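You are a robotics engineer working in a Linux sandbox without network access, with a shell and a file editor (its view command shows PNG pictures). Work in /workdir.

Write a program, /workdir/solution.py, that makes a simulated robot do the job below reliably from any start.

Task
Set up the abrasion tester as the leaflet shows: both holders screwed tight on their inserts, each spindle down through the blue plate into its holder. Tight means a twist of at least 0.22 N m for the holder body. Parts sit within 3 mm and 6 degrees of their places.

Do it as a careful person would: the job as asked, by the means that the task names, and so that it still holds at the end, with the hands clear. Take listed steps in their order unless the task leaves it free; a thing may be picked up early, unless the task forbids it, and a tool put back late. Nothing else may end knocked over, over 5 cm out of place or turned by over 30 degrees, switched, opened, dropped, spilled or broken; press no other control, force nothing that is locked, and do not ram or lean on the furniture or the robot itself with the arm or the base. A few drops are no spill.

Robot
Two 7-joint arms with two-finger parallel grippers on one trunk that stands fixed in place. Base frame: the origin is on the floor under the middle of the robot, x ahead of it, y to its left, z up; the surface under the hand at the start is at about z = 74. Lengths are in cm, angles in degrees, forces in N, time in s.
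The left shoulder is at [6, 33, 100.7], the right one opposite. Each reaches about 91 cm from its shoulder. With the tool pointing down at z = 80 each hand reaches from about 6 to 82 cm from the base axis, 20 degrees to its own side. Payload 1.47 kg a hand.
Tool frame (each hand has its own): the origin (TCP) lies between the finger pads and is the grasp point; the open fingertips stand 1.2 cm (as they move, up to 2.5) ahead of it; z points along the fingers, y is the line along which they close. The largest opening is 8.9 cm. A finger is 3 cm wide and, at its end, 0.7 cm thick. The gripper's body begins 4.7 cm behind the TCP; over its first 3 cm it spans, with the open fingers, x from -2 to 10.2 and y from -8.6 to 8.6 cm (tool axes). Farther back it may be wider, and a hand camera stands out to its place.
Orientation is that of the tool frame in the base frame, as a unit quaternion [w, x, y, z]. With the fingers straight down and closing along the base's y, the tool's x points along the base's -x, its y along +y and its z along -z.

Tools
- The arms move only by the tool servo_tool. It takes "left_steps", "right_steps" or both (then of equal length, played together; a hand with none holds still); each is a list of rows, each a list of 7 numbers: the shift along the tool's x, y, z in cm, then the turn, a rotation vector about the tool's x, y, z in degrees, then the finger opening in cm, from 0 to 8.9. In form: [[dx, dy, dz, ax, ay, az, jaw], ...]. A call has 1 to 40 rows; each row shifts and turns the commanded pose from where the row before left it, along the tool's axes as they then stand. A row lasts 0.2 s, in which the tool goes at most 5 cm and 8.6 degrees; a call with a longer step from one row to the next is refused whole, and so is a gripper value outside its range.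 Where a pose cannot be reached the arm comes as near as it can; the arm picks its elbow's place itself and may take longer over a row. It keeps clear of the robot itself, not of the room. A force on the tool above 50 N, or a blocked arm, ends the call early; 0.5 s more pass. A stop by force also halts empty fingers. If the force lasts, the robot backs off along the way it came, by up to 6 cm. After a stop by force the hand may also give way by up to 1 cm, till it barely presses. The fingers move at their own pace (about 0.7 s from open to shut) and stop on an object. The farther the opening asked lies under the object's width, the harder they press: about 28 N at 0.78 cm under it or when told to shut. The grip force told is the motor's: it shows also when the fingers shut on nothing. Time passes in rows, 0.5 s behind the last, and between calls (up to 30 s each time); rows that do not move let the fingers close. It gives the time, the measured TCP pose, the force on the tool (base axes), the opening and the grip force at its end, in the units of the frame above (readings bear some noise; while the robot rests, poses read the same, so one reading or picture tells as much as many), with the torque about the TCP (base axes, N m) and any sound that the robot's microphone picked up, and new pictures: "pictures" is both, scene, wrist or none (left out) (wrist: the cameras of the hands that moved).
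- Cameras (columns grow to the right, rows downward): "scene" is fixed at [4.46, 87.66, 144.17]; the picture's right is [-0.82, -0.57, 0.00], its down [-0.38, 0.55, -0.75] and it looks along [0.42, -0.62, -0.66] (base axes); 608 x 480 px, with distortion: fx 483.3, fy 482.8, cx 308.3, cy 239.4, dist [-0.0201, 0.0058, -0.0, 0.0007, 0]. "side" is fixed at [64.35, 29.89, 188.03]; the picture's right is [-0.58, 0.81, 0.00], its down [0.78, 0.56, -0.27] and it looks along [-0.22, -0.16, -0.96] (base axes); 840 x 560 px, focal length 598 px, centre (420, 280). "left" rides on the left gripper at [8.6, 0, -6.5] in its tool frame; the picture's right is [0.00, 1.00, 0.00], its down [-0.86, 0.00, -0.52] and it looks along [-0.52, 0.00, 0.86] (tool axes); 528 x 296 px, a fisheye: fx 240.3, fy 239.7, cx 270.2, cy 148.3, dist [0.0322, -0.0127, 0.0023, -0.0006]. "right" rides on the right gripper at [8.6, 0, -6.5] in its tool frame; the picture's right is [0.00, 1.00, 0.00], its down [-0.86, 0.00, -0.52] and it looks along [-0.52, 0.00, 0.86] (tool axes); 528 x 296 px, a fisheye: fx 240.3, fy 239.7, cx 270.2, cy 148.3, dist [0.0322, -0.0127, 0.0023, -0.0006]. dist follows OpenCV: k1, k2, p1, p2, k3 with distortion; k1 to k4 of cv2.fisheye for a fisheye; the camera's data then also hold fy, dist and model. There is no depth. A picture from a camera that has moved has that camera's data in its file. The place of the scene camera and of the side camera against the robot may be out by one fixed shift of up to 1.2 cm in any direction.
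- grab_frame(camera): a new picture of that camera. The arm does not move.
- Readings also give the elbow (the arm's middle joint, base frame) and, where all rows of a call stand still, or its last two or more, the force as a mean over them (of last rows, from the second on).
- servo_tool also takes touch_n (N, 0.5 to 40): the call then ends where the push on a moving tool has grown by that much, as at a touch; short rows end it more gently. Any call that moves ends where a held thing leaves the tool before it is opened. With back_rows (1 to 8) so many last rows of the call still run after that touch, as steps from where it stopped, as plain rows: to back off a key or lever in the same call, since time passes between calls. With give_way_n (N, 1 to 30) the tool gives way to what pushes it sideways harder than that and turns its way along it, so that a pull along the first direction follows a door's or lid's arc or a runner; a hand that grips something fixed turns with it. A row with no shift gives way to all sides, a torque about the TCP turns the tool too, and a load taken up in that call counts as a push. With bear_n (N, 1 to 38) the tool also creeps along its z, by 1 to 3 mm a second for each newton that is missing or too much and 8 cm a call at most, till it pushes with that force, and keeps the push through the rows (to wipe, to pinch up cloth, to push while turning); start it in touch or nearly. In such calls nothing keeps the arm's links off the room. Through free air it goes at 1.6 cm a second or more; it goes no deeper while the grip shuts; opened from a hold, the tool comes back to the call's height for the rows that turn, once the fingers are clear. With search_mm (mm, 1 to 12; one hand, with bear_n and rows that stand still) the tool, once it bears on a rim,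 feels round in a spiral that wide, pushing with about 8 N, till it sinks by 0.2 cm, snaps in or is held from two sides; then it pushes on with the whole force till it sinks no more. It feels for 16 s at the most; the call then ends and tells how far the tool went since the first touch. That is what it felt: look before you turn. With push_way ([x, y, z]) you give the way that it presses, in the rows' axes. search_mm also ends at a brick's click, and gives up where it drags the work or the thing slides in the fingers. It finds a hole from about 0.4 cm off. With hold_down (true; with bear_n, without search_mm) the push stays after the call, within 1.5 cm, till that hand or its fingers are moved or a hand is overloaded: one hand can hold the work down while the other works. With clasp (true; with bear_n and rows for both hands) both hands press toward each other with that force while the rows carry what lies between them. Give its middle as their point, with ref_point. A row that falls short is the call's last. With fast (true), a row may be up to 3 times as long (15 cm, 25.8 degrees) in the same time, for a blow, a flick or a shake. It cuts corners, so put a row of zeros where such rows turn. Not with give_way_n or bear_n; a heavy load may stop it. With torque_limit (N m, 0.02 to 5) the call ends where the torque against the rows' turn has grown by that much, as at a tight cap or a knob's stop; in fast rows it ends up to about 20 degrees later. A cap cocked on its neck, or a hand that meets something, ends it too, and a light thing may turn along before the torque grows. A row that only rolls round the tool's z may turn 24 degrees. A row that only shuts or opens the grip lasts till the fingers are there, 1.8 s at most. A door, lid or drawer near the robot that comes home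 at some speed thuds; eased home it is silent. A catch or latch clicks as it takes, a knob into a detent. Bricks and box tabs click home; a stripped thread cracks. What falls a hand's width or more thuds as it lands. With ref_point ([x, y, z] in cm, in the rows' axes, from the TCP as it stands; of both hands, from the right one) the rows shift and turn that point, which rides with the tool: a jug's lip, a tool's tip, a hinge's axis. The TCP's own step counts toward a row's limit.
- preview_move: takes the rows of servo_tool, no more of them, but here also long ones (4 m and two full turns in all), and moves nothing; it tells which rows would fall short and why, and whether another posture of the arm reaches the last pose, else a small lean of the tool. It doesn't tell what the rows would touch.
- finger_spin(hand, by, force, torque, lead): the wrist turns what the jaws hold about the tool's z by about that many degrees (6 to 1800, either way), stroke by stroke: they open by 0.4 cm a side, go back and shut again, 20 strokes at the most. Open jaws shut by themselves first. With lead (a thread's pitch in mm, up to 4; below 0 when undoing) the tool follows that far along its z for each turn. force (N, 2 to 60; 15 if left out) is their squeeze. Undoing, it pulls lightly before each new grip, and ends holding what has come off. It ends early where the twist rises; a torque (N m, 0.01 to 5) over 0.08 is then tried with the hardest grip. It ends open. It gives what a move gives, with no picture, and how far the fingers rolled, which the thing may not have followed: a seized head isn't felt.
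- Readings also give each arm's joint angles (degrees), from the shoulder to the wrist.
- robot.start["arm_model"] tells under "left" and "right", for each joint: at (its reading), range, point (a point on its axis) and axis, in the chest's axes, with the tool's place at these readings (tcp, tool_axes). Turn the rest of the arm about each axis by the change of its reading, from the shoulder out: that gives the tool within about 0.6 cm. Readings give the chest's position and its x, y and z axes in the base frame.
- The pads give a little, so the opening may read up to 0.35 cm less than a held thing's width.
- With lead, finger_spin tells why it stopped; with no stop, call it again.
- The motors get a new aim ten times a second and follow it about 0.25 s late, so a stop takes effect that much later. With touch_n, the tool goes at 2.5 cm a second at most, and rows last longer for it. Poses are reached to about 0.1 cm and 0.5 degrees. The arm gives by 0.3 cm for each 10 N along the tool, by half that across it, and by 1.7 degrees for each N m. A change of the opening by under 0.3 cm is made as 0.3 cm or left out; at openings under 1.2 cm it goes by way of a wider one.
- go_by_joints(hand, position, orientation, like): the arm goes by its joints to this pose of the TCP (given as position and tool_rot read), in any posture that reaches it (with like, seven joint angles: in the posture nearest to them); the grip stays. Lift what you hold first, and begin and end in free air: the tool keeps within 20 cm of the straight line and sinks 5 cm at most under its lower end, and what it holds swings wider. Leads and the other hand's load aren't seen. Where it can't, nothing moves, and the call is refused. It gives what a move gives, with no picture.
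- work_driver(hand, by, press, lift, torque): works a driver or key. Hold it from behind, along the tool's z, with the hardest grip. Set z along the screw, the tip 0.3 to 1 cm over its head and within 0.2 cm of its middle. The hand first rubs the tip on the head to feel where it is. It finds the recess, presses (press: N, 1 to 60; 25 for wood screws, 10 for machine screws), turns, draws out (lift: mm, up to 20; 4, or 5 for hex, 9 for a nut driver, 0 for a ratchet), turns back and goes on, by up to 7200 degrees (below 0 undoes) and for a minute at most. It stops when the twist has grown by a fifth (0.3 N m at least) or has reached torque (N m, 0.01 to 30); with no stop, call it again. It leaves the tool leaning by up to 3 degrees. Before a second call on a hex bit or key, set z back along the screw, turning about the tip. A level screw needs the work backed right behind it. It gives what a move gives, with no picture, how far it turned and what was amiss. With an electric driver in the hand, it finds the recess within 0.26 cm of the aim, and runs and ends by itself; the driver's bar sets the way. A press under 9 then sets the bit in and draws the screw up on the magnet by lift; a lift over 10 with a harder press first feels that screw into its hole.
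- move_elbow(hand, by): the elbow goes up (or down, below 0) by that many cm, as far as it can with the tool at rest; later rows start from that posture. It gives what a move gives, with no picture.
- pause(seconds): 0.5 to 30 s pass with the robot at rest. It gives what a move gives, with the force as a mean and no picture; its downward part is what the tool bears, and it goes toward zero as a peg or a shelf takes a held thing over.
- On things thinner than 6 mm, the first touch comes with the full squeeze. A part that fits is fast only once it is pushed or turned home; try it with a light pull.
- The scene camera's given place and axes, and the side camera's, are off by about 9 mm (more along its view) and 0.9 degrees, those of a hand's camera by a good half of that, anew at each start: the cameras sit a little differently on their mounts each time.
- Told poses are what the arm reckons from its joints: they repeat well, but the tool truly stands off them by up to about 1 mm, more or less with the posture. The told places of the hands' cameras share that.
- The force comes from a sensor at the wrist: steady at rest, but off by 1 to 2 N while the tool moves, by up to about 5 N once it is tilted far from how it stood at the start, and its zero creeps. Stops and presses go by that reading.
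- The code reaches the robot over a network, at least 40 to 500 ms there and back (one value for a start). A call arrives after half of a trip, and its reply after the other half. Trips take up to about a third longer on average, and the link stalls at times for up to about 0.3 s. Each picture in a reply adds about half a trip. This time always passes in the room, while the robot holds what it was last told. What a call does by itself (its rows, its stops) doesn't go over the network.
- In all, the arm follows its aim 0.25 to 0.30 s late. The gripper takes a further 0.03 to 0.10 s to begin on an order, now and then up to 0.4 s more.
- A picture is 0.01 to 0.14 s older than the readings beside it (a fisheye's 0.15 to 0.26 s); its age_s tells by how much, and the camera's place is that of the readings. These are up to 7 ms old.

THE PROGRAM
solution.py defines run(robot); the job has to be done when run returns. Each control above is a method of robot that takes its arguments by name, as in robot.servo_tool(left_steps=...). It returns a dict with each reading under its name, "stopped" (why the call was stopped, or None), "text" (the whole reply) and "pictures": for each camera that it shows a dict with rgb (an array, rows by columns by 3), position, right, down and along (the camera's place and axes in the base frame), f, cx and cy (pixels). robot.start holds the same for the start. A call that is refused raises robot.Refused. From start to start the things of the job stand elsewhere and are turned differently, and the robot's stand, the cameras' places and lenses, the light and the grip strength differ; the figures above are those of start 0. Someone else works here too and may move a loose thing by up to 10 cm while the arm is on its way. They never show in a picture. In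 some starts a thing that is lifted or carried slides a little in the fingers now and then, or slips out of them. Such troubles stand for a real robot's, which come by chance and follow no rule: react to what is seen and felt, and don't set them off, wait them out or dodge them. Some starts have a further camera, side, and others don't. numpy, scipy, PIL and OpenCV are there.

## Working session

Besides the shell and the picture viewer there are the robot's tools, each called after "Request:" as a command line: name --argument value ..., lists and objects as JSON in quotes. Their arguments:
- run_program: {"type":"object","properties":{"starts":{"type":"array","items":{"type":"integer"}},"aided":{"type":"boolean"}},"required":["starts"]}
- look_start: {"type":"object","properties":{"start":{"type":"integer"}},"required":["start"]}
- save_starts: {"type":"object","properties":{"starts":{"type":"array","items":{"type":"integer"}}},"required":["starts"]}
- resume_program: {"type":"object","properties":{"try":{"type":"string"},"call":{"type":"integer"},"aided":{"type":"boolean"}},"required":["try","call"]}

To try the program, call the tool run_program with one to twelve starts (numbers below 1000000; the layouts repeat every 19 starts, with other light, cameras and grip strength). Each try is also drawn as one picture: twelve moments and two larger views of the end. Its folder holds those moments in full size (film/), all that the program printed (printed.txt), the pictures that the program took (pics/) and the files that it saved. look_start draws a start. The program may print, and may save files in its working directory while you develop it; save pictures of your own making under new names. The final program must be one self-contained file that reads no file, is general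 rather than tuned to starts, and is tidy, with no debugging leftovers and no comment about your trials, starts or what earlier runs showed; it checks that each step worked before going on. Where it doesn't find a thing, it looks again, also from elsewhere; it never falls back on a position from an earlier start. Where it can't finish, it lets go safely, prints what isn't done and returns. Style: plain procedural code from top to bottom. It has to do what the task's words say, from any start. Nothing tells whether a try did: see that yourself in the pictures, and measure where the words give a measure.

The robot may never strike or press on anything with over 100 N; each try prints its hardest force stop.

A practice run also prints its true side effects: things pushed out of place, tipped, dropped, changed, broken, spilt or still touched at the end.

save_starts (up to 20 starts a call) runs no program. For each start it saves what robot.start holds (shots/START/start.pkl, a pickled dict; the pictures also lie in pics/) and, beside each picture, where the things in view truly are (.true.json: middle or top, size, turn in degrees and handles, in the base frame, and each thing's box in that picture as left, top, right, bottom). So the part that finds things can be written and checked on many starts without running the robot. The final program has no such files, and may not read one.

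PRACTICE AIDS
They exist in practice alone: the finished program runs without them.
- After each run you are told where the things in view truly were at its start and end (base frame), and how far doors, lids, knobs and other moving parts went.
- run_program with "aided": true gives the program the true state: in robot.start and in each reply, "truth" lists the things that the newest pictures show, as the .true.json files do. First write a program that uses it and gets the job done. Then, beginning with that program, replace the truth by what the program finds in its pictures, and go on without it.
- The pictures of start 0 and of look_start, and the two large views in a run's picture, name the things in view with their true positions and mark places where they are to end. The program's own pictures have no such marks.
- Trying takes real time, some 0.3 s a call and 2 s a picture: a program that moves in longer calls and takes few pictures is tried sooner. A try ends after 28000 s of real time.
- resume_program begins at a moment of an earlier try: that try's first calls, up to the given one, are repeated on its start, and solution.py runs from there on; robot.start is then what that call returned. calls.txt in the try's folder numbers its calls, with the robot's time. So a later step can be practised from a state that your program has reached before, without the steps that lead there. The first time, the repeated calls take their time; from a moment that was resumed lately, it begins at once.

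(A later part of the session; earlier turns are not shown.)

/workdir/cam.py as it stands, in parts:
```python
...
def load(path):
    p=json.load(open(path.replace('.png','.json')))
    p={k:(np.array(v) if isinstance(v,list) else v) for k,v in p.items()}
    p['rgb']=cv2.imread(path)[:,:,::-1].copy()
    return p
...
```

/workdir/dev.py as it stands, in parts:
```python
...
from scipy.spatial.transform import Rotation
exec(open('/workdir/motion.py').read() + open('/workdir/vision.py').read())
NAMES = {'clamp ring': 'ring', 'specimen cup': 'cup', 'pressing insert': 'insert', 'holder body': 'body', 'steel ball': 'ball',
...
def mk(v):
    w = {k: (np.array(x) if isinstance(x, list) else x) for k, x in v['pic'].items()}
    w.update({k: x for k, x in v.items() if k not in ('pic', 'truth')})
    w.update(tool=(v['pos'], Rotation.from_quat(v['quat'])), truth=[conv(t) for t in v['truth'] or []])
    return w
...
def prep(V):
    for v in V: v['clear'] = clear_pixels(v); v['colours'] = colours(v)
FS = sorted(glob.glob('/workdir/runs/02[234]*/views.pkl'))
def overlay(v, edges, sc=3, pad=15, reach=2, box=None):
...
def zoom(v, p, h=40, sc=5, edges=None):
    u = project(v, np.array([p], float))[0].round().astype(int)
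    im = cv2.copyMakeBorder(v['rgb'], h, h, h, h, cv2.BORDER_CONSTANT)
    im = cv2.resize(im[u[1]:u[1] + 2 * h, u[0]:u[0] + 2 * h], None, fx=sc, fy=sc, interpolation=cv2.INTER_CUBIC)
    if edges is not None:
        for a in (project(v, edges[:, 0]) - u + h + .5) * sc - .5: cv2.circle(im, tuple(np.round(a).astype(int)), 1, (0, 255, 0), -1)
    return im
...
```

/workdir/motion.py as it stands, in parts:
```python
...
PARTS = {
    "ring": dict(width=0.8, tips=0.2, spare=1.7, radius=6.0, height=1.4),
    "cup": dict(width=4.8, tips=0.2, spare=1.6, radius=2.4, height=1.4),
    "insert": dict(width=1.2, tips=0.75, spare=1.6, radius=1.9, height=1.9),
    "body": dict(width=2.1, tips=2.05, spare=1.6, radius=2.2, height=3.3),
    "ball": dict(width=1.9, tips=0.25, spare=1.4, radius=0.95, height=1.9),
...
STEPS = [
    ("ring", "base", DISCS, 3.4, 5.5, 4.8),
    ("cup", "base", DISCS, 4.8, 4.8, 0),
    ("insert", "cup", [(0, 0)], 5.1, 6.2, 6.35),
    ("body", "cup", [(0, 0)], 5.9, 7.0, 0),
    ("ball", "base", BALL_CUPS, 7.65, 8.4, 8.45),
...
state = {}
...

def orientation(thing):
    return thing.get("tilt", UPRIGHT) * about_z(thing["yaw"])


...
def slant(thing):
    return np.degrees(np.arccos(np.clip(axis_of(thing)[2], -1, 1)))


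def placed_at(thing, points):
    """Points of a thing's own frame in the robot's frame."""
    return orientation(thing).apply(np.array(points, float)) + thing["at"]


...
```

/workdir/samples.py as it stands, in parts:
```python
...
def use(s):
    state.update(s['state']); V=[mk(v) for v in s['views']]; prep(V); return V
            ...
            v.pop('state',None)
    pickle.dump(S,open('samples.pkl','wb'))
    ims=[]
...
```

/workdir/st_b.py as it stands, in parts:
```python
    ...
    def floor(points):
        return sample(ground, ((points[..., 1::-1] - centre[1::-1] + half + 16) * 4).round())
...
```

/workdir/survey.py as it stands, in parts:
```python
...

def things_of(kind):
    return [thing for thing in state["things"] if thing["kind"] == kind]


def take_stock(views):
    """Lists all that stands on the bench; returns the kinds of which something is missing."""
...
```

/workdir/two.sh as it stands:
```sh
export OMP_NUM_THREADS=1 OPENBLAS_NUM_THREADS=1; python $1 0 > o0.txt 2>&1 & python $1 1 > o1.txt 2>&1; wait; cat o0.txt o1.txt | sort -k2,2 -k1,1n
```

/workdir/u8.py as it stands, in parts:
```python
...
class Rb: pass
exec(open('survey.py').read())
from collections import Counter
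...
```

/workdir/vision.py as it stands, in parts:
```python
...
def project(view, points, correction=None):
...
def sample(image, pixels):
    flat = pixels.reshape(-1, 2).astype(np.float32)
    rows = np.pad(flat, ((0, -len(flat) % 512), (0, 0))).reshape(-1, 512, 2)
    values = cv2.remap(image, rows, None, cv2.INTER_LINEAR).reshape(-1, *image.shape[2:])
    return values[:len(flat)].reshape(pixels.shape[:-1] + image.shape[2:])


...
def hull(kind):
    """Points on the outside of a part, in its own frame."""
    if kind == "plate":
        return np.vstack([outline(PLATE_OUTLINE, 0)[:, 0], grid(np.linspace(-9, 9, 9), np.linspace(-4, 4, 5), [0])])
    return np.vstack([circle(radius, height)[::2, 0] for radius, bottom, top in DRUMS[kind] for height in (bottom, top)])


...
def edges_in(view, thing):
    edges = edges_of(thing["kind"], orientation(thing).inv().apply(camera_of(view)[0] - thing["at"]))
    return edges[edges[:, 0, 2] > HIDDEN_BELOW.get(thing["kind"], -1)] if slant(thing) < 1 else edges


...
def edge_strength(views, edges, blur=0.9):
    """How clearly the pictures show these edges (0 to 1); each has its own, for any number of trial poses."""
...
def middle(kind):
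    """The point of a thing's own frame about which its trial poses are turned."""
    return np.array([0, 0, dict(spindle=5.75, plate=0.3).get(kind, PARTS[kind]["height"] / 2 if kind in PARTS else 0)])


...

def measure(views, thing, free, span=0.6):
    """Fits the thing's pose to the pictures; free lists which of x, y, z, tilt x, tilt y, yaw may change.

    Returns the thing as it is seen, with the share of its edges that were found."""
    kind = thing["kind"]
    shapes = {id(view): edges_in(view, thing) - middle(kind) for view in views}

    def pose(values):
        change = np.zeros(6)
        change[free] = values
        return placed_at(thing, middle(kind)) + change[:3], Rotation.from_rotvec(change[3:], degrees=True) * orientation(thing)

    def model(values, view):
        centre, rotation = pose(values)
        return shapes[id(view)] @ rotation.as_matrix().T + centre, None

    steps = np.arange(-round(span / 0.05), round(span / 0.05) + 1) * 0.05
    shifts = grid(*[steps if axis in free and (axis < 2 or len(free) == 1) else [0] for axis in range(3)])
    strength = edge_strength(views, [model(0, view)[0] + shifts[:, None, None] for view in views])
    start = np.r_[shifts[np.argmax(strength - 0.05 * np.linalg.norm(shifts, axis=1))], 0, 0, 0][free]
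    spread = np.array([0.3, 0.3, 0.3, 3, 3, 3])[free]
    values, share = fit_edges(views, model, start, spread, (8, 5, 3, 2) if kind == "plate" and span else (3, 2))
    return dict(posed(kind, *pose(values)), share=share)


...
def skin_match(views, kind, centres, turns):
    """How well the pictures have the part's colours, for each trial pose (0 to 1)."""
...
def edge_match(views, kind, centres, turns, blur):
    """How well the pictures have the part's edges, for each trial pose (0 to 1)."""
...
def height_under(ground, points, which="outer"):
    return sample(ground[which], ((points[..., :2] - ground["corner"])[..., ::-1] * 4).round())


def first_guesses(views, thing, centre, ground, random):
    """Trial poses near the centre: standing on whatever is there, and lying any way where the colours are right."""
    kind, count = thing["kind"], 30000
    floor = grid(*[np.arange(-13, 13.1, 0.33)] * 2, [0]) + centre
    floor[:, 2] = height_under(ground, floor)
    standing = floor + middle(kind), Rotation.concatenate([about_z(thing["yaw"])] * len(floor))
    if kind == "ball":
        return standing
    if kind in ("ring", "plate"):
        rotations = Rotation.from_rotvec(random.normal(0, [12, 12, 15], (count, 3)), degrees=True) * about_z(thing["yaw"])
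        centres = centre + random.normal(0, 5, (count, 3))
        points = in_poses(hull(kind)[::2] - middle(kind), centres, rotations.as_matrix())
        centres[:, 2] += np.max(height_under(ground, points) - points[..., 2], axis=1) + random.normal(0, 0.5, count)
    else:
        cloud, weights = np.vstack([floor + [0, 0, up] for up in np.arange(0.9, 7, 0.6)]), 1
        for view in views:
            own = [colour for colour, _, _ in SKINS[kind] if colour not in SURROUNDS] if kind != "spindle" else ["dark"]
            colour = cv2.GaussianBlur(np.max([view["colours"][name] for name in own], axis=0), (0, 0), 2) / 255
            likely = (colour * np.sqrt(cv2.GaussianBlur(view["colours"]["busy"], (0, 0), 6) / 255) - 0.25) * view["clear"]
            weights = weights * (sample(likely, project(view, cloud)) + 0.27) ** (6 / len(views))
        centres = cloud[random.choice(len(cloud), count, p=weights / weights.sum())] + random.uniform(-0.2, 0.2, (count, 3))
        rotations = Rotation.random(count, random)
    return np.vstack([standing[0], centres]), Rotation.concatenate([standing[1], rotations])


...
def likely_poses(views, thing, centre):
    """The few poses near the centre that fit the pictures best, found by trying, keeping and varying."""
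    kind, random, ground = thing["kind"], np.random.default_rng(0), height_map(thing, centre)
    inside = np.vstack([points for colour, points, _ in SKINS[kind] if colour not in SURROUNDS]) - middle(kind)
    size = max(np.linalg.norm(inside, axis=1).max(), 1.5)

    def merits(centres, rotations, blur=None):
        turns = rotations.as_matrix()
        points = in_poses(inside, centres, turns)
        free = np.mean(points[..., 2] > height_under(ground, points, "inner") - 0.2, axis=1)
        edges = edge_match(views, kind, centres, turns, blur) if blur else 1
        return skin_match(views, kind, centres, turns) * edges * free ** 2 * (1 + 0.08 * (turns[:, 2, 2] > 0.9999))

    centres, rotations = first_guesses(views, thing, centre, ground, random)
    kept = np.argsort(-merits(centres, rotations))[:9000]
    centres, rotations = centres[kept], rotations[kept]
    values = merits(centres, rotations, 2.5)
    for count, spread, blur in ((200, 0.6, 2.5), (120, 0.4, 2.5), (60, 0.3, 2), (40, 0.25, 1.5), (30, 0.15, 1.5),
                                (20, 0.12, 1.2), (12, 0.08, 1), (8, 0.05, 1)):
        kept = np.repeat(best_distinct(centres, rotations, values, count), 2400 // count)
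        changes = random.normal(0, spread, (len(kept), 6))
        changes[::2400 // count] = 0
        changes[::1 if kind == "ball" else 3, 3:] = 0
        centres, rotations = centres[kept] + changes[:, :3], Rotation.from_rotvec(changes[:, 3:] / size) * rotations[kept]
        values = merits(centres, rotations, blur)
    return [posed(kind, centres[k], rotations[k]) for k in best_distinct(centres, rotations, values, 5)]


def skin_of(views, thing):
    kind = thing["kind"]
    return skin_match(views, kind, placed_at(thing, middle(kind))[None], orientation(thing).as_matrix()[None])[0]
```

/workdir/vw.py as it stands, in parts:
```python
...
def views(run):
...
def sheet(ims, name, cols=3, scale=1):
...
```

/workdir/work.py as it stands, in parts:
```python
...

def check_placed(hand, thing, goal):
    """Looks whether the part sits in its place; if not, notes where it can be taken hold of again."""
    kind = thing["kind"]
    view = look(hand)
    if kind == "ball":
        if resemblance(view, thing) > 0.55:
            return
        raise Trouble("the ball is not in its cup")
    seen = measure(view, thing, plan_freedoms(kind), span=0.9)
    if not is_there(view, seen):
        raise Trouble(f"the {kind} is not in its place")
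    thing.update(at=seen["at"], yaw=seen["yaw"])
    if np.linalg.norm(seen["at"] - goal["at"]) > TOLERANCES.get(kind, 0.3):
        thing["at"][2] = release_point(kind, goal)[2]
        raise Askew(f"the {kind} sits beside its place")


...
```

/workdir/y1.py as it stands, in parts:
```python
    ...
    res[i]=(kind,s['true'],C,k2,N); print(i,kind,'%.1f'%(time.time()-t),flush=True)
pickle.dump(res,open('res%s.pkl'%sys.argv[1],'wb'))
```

```bash
cd /workdir; cat > y2.py <<'EOF'
from samples import *
res={**pickle.load(open('res0.pkl','rb')),**pickle.load(open('res1.pkl','rb'))}
ev=lambda m:(m['skin']*m['edge']*m['share'])**(1/3)
f=lambda m:'%.2f(%d %d %d)'%(ev(m),100*m['skin'],100*m['edge'],100*m['share'])
for kind in PARTS:
    line=[]
    for i,(k,t,C,k2,N) in sorted(res.items()):
        if k!=kind: continue
        b=max(C,key=ev); ok=lambda m:m['err']<.35 and abs(m['dt'])<8
        line.append('%d/%d:%s%s'%(i,t['tilt'],f(b),'' if ok(b) else ' BAD[%.1f %.0f %s]'%(b['err'],b['dt'],[f(m) for m in C if ok(m)][:1])))
    print(kind,' '.join(line))
    print('   neg',' '.join('%d:%s'%(i,f(max(N,key=ev))) for i,(k,t,C,k2,N) in sorted(res.items(),key=lambda x:-ev(max(x[1][4],key=ev))) if k2==kind)[:110])
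EOF
python y2.py
```

```text
ring 0/0:0.74(90 53 84) 2/24:0.70(86 51 75) BAD[12.9 -24 []] 13/9:0.80(96 56 94) 15/15:0.76(92 54 87) 31/27:0.76(85 54 93) 33/15:0.75(92 51 87) 65/13:0.78(100 52 91) BAD[7.7 -13 ['0.77(96 54 86)']] 67/16:0.75(90 55 85)
   neg 68:0.77(94 56 85) 25:0.72(86 54 77) 26:0.71(87 53 76) 6:0.70(87 48 82) 21:0.61(90 45 56) 48:0.61(88 44 58) 57:
cup 1/80:0.64(73 51 71) 6/0:0.74(84 57 84) 14/0:0.80(89 60 93) 19/59:0.65(78 49 70) 23/68:0.66(77 52 70) 32/0:0.76(85 56 89) 36/180:0.85(103 61 96) 40/90:0.62(69 45 73) 45/0:0.82(93 61 97) 48/0:0.75(87 55 86) 54/180:0.81(101 53 96) 66/90:0.52(79 37 47) BAD[12.9 -57 []] 71/0:0.82(95 61 95)
   neg 64:0.71(95 49 74) 53:0.69(99 46 71) 30:0.65(99 46 59) 72:0.64(89 48 59) 22:0.60(87 47 51) 8:0.56(78 45 49) 34:
insert 3/135:0.79(96 61 82) 16/0:0.80(101 59 84) 24/0:0.77(98 55 83) 26/0:0.82(99 61 89) BAD[6.1 1 []] 34/0:0.86(102 68 89) 41/0:0.85(98 68 89) BAD[19.1 0 ['0.80(97 59 88)']] 49/135:0.86(102 69 89) 52/0:0.82(100 62 87) 68/0:0.58(104 41 43) BAD[8.0 34 []]
   neg 10:0.83(104 65 84) 39:0.67(100 47 62) 59:0.63(98 42 59) 58:0.61(89 44 57) 5:0.60(104 42 49) 69:0.59(104 43 46)
body 4/0:0.76(97 55 80) 17/0:0.75(104 52 76) 25/180:0.78(97 57 84) 35/50:0.78(104 53 84) 42/9:0.79(98 59 85) 50/0:0.78(98 54 88) 69/0:0.77(101 55 80)
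   neg 73:0.61(103 43 51) 38:0.59(94 43 51) 36:0.58(96 41 48) 11:0.57(91 46 43) 71:0.56(90 38 50) 47:0.51(92 34 40) 4
ball 5/28:0.57(80 45 51) BAD[13.2 0 []] 18/86:0.76(94 52 87) 43/11:0.74(89 58 78) 44/38:0.70(89 50 75) 51/19:0.78(92 59 87) BAD[13.0 0 []] 53/69:0.69(89 53 67) 70/63:0.70(88 51 74)
   neg 61:0.69(95 55 60) 31:0.68(92 56 61) 42:0.66(94 55 53) 23:0.65(91 53 57) 60:0.62(75 55 55) 35:0.61(92 47 50)
plate 9/25:0.76(92 57 82) 39/19:0.77(87 60 85) 47/23:0.77(91 57 87) 56/15:0.80(94 61 87) 74/9:0.81(91 61 94)
   neg 66:0.37(39 34 36) 12:0.36(58 25 30) 45:0.33(41 27 31) 27:0.31(31 26 36) 16:0.30(19 31 43) 20:0.30(29 27 32) 67
spindle 7/84:0.72(94 52 75) 10/84:0.74(92 52 82) 11/84:0.69(97 46 71) 20/84:0.71(99 46 75) 27/90:0.55(81 40 48) BAD[12.1 -14 []] 28/52:0.68(87 51 70) 30/42:0.63(75 50 65) 37/84:0.73(98 48 80) 46/84:0.69(88 48 74) 55/84:0.71(90 51 76) 57/84:0.72(96 54 70) 59/84:0.71(95 59 63) 61/84:0.71(95 51 73) 63/84:0.76(97 55 80) 72/84:0.73(98 54 72)
   neg 24:0.53(78 41 44) 52:0.52(66 43 49) 62:0.52(79 37 46) 33:0.52(71 40 47) 43:0.51(71 44 42) 3:0.49(76 36 42) 56:
weight 8/0:0.79(101 55 86) 12/90:0.82(104 55 92) 21/20:0.79(99 55 89) 22/90:0.82(104 59 87) 29/0:0.48(96 31 36) BAD[1.3 90 []] 38/0:0.84(102 64 89) 58/93:0.83(104 62 87) 60/0:0.88(103 68 95) 62/90:0.84(104 60 93) 64/0:0.87(104 65 96) 73/0:0.88(104 65 98)
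   neg 7:0.88(104 64 100) 63:0.55(100 40 40) 51:0.47(69 39 38) 54:0.47(56 38 46) 17:0.46(51 44 41) 19:0.45(68 34 38) 
```

```bash
cd /workdir; cat > y3.py <<'EOF'
from samples import *
import sys
S=pickle.load(open('samples.pkl','rb'))
res={**pickle.load(open('res0.pkl','rb')),**pickle.load(open('res1.pkl','rb'))}
ev=lambda m:(m['skin']*m['edge']*m['share'])**(1/3)
ims=[]
for a in sys.argv[1:]:
    neg=a[0]=='n'; i=int(a.strip('n')); s=S[i]; V=use(s)[-4:]
    m=max(res[i][4 if neg else 2],key=ev); c=placed_at(m,middle(m['kind']))
    t=min(V[-1]['truth'],key=lambda t:np.linalg.norm(t['centre']-c)); k=min(state['things'],key=lambda t:np.linalg.norm((t['at']-c)[:2]))
    print(a,m['kind'],c.round(1),'slant %.0f'%slant(m),'| true',t['kind'],t['centre'],t['tilt'],'| known',k['kind'],k['at'].round(1))
    v=max(V,key=lambda v:sample(v['clear'],project(v,hull(m['kind'])*.8+m['at'])).mean())
    h=72 if m['kind']=='ring' else 36
    im=zoom(v,c,h=h,sc=144//h//2*2//2 if h==72 else 2,edges=edges_in(v,m)@orientation(m).as_matrix().T+m['at']).copy(); cv2.putText(im,a,(2,12),0,.45,(255,255,0),1); ims.append(im)
sheet(ims,'a',8)
EOF
python y3.py 2 65 n68 n25 n26 n6 66 n64 n53 n30 26 41 68 n10 n39 5 51 n61 n31 n42 n23 27 29 n7
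```

```text
2 ring [62.3 21.1 78.1] slant 0 | true ring [62.4 21.2 78.1] 0 | known ring [62.4 21.2 77.4]
65 ring [40.  34.9 74.7] slant 0 | true ring [39.9 34.9 74.7] 0 | known ring [40. 35. 74.]
n68 ring [39.4 12.2 79.7] slant 16 | true ring [39.4 12.3 79.7] 16 | known ring [39.4 12.3 79. ]
n25 ring [52.7  5.1 78.1] slant 1 | true ring [52.8  5.  78.1] 0 | known ring [52.8  5.  77.4]
n26 ring [52.7  5.1 78.1] slant 1 | true ring [52.8  5.  78.1] 0 | known ring [52.8  5.  77.4]
n6 ring [62.4 21.1 78.2] slant 0 | true ring [62.4 21.2 78.1] 0 | known ring [62.4 21.2 77.4]
66 cup [59.4 -2.  83.5] slant 33 | true weight [60.3 -2.9 75.3] 0 | known weight [60.2 -2.8 74. ]
n64 cup [36.4 -7.6 74.8] slant 179 | true cup [36.5 -7.6 74.7] 0 | known cup [36.5 -7.8 74. ]
n53 cup [68.5 21.1 74.8] slant 179 | true cup [68.4 21.1 74.7] 0 | known cup [68.5 21.2 74. ]
n30 cup [32.3 -2.3 74.8] slant 176 | true cup [32.2 -2.3 74.7] 0 | known cup [32.2 -2.2 74. ]
26 insert [53.2 23.7 79.8] slant 1 | true insert [53.2 23.6 79.7] 0 | known insert [52.  20.8 78.8]
41 insert [22.1 24.9 75. ] slant 0 | true insert [22.1 24.8 74.9] 0 | known insert [22.  24.8 74. ]
68 insert [32.4  7.4 78. ] slant 34 | true insert [39.6 10.4 79.7] 0 | known ring [39.4 12.3 79. ]
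n10 insert [42.1 -6.7 75. ] slant 1 | true insert [42.1 -6.7 74.9] 0 | known insert [42.  -6.8 74. ]
n39 insert [52.   5.8 93.3] slant 84 | true body [51.   6.7 84.1] 50 | known body [51.   6.7 82.4]
5 ball [67.8 19.8 78.7] slant 0 | true ring [62.4 21.2 78.1] 0 | known ring [62.4 21.2 77.4]
51 ball [69.7 -4.3 75.5] slant 0 | true ball [70.  -4.3 75.5] 22 | known ball [70.  -4.2 74.6]
n61 ball [28.7 22.1 77. ] slant 0 | true spindle [33.5 11.1 75. ] 84 | known ball [35.1 35.5 81.6]
n31 ball [34.9 22.  76.8] slant 0 | true ring [42.9 23.7 77.3] 27 | known base [49.2 12.  74. ]
n42 ball [28.1 11.3 77.1] slant 0 | true cup [32.2  8.9 76.4] 90 | known cup [32.2  8.9 75.7]
n23 ball [44.7 27.5 76.8] slant 0 | true insert [39.  19.7 74.9] 0 | known insert [39.  19.8 74. ]
27 spindle [44.5 11.1 77.5] slant 76 | true cup [44.   9.4 76.5] 68 | known cup [44.   9.4 75.8]
29 weight [39.4 20.1 85.6] slant 90 | true weight [40.5 19.6 85.4] 0 | known ball [41.2 22.6 81.6]
n7 weight [58.5 -7.5 75.4] slant 179 | true weight [58.7 -7.5 75.3] 0 | known weight [58.5 -7.5 74. ]
```

View /workdir/v/a.png

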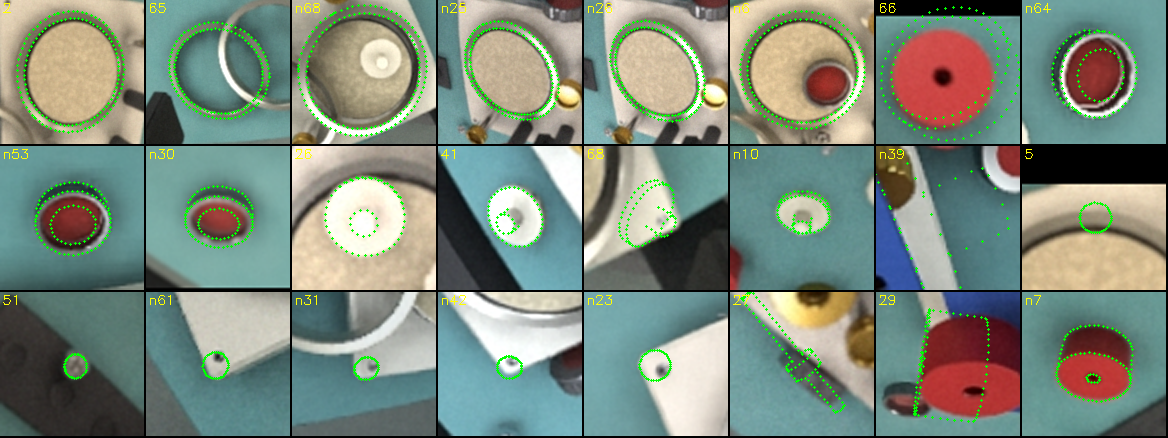

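```bash
cd /workdir; python - <<'EOF'
s = open('vision.py').read()
def rep(a, b, n=1):
    global s
    assert s.count(a) >= 1, a
    s = s.replace(a, b) if n == 0 else s.replace(a, b, n)
rep('''    floor[:, 2] = height_under(ground, floor)
    standing =''', '''    floor = np.unique(np.vstack([np.c_[floor[:, :2], height_under(ground, floor, which)] for which in ("outer", "inner")]), axis=0)
    standing =''')
rep('''        edges = edge_match(views, kind, centres, turns, blur) if blur else 1
''', '''        for twin in twins:
            free *= np.linalg.norm(centres - twin, axis=1) > 1.5
        edges = edge_match(views, kind, centres, turns, blur) if blur else 1
''')
rep('''    size = max(np.linalg.norm(inside, axis=1).max(), 1.5)
''', '''    size = max(np.linalg.norm(inside, axis=1).max(), 1.5)
    twins = [placed_at(other, middle(kind)) for other in things_of(kind) if other is not thing]
''')
rep('''        changes[::1 if kind == "ball" else 3, 3:] = 0
''', '''        changes[::3, 3:] = 0
        changes *= np.isin(range(6), freedoms(kind, standing=kind == "ball"))
''')
rep('''def measure(views, thing, free, span=0.6):''', '''def freedoms(kind, standing=True):
    """Which of x, y, z, tilt x, tilt y and yaw have to be measured."""
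    return [0, 1] + [2, 3, 4] * (not standing) + [5] * (kind == "plate")


def measure(views, thing, free, span=0.6):''')
rep('''"""Fits the thing's pose to the pictures; free lists which of x, y, z, tilt x, tilt y, yaw may change.

    Returns the thing as it is seen, with the share of its edges that were found."""''', '''"""Fits the free values of the thing's pose to the pictures; returns the thing as it is seen, with the share of its edges found."""''')
rep("        changes *= np.isin(range(6), freedoms(kind, standing=kind == \"ball\"))\n", "        changes[:, 2:] *= kind != \"ball\"\n")
s = s[:s.index("def skin_of")] + '''def evidence(views, seen):
    """How sure it is that a measured part is really there (0 to 1)."""
    kind = seen["kind"]
    skin = skin_match(views, kind, placed_at(seen, middle(kind))[None], orientation(seen).as_matrix()[None])[0]
    edges = edge_strength(views, [edges_in(view, seen) @ orientation(seen).as_matrix().T + seen["at"] for view in views], 1.0)
    return (skin * edges * seen["share"]) ** (1 / 3)
'''
open('vision.py', 'w').write(s)
s = open('survey.py').read()
t = '''def things_of(kind):
    return [thing for thing in state["things"] if thing["kind"] == kind]


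'''
rep(t, '')
open('survey.py', 'w').write(s)
s = open('motion.py').read()
rep('def orientation(thing):', t + 'def orientation(thing):')
open('motion.py', 'w').write(s)
EOF
cat > y4.py <<'EOF'
from dev import *
import sys,re
np.set_printoptions(precision=2,suppress=True,linewidth=200)
files=sorted(glob.glob('runs/030_*/views.pkl'))[int(sys.argv[1])::2]
out=[]
rng=np.random.default_rng(1)
for f in files:
    V=views(f); txt=open(f.replace('views.pkl','out.txt')).read()
    for v in V:
        if v['tag'] not in('pick','check_placed'): continue
        state.update(v['state']); w=mk(v); prep([w])
        m=re.search(r'^%d \d+   see \w+ (\w+) \[.*?\] sh (\S+) ?(err \[(.*?)\])?'%v['call'],txt,re.M)
        kind=m.group(1) if m else 'ball'
        tip=w['tool'][0]+w['tool'][1].apply([0,0,5])
        c=[t for t in w['truth'] if t['kind']==kind]
        if not c: continue
        t=min(c,key=lambda t:np.linalg.norm(t['at']-tip)); d=np.linalg.norm((t['at']-tip)[:2])
        if d>(7.5 if kind=='ring' else 3.5) or (t['tilt']>3 and kind!='ball'): continue
        th=min([x for x in state['things'] if x['kind']==kind],key=lambda x:np.linalg.norm(x['at']-t['at']))
        at=np.r_[t['at'][:2]+rng.uniform(-.3,.3,2),th['at'][2]]
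        s=measure([w],dict(kind=kind,at=at,yaw=t['yaw']+1),freedoms(kind),.9)
        # negative: same place before the part came / beside it
        if v['tag']=='pick': n=[at+[*(PARTS[kind]['radius']+2)*np.array([np.cos(a),np.sin(a)]),0] for a in rng.uniform(0,6.3,2)]
        else:
            step=[x for x in STEPS if x[0]==kind][0]
            n=[np.r_[placed_at(g,[*p,0])[:2],at[2]] for g in things_of(step[1]) for p in step[2]]
        n=[p for p in n if min(np.linalg.norm(p-x['at']) for x in state['things'] if x['kind']==kind)>2]
        N=[evidence([w],measure([w],dict(kind=kind,at=p,yaw=0),freedoms(kind),.9)) for p in n]
        out.append((kind,v['tag'],(s['at']-t['at'])[:2],s['share'],evidence([w],s),np.array(m.group(4).split(),float)[:2] if m and m.group(4) else np.full(2,np.nan),float(m.group(2)) if m else np.nan,N,f[9:16],v['call']))
pickle.dump(out,open('res%s.pkl'%sys.argv[1],'wb'))
EOF
cat > y5.py <<'EOF'
from dev import *
R=pickle.load(open('res0.pkl','rb'))+pickle.load(open('res1.pkl','rb'))
for kind in PARTS:
    for tag in('pick','check_placed'):
        r=[x for x in R if x[0]==kind and x[1]==tag]
        if not r: continue
        e=np.array([np.linalg.norm(x[2]) for x in r]); o=np.array([np.linalg.norm(x[5]) for x in r]); N=[n for x in r for n in x[7]] or [0]
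        print('%-8s%-6s n%d err %.2f/%.2f old %.2f/%.2f share %.2f/%.2f old %.2f/%.2f ev %s med %.2f neg %s'%(kind,tag[:5],len(r),e.mean(),e.max(),np.nanmean(o),np.nanmax(o),np.median([x[3] for x in r]),min(x[3] for x in r),np.nanmedian([x[6] for x in r]),np.nanmin([x[6] for x in r]),np.sort([x[4] for x in r])[:3].round(2),np.median([x[4] for x in r]),np.sort(N)[-3:].round(2)))
EOF
time sh two.sh y4.py | tail; python y5.py 2>/dev/null
```

```text
ring    pick   n25 err 0.08/0.22 old 0.34/6.74 share 0.91/0.83 old 0.91/0.13 ev [0.67 0.69 0.72] med 0.75 neg [0.23 0.28 0.31]
ring    check  n24 err 0.07/0.14 old 0.07/0.14 share 0.80/0.69 old 0.79/0.68 ev [0.66 0.7  0.7 ] med 0.74 neg [0.62 0.63 0.68]
cup     pick   n31 err 0.12/0.25 old 0.12/0.25 share 0.86/0.78 old 0.86/0.70 ev [0.68 0.69 0.69] med 0.72 neg [0.23 0.24 0.25]
cup     check  n23 err 0.07/0.17 old 0.07/0.18 share 0.86/0.66 old 0.84/0.73 ev [0.74 0.75 0.75] med 0.79 neg [0.3  0.31 0.34]
insert  pick   n21 err 0.08/0.20 old 0.08/0.20 share 0.89/0.78 old 0.90/0.80 ev [0.77 0.79 0.79] med 0.83 neg [0.13 0.18 0.19]
insert  check  n21 err 0.08/0.15 old 0.08/0.16 share 0.82/0.58 old 0.82/0.53 ev [0.73 0.74 0.76] med 0.81 neg [0.25 0.25 0.25]
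body    pick   n10 err 0.07/0.15 old 0.07/0.14 share 0.92/0.81 old 0.86/0.83 ev [0.75 0.75 0.75] med 0.77 neg [0.15 0.16 0.17]
body    check  n9 err 0.09/0.20 old 0.09/0.20 share 0.85/0.71 old 0.81/0.62 ev [0.71 0.73 0.77] med 0.79 neg [0.21 0.22 0.24]
ball    pick   n23 err 0.15/0.27 old 0.15/0.27 share 0.73/0.54 old 0.68/0.51 ev [0.63 0.65 0.65] med 0.71 neg [0.27 0.28 0.54]
ball    check  n18 err 0.42/0.68 old nan/nan share 0.71/0.59 old nan/nan ev [0.63 0.65 0.66] med 0.69 neg [0.46 0.46 0.47]
plate   pick   n8 err 0.11/0.21 old 0.11/0.21 share 0.90/0.82 old 0.90/0.82 ev [0.75 0.75 0.76] med 0.77 neg [0.22 0.25 0.47]
plate   check  n6 err 0.09/0.16 old 0.09/0.16 share 0.85/0.82 old 0.85/0.81 ev [0.78 0.78 0.79] med 0.79 neg [0]
spindle pick   n12 err 0.11/0.21 old 0.11/0.22 share 0.74/0.70 old 0.76/0.69 ev [0.55 0.55 0.57] med 0.58 neg [0.37 0.38 0.38]
spindle check  n11 err 0.07/0.23 old 0.07/0.24 share 0.80/0.72 old 0.81/0.71 ev [0.6  0.62 0.63] med 0.67 neg [0.35 0.35 0.35]
weight  pick   n11 err 0.11/0.21 old 0.11/0.21 share 0.96/0.82 old 0.99/0.74 ev [0.79 0.84 0.85] med 0.85 neg [0.14 0.14 0.18]
weight  check  n11 err 0.07/0.16 old 0.07/0.16 share 0.91/0.88 old 0.92/0.87 ev [0.82 0.83 0.83] med 0.83 neg [0.13 0.15 0.16]
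real	0m32.720s
user	1m0.898s
sys	0m2.214s
```

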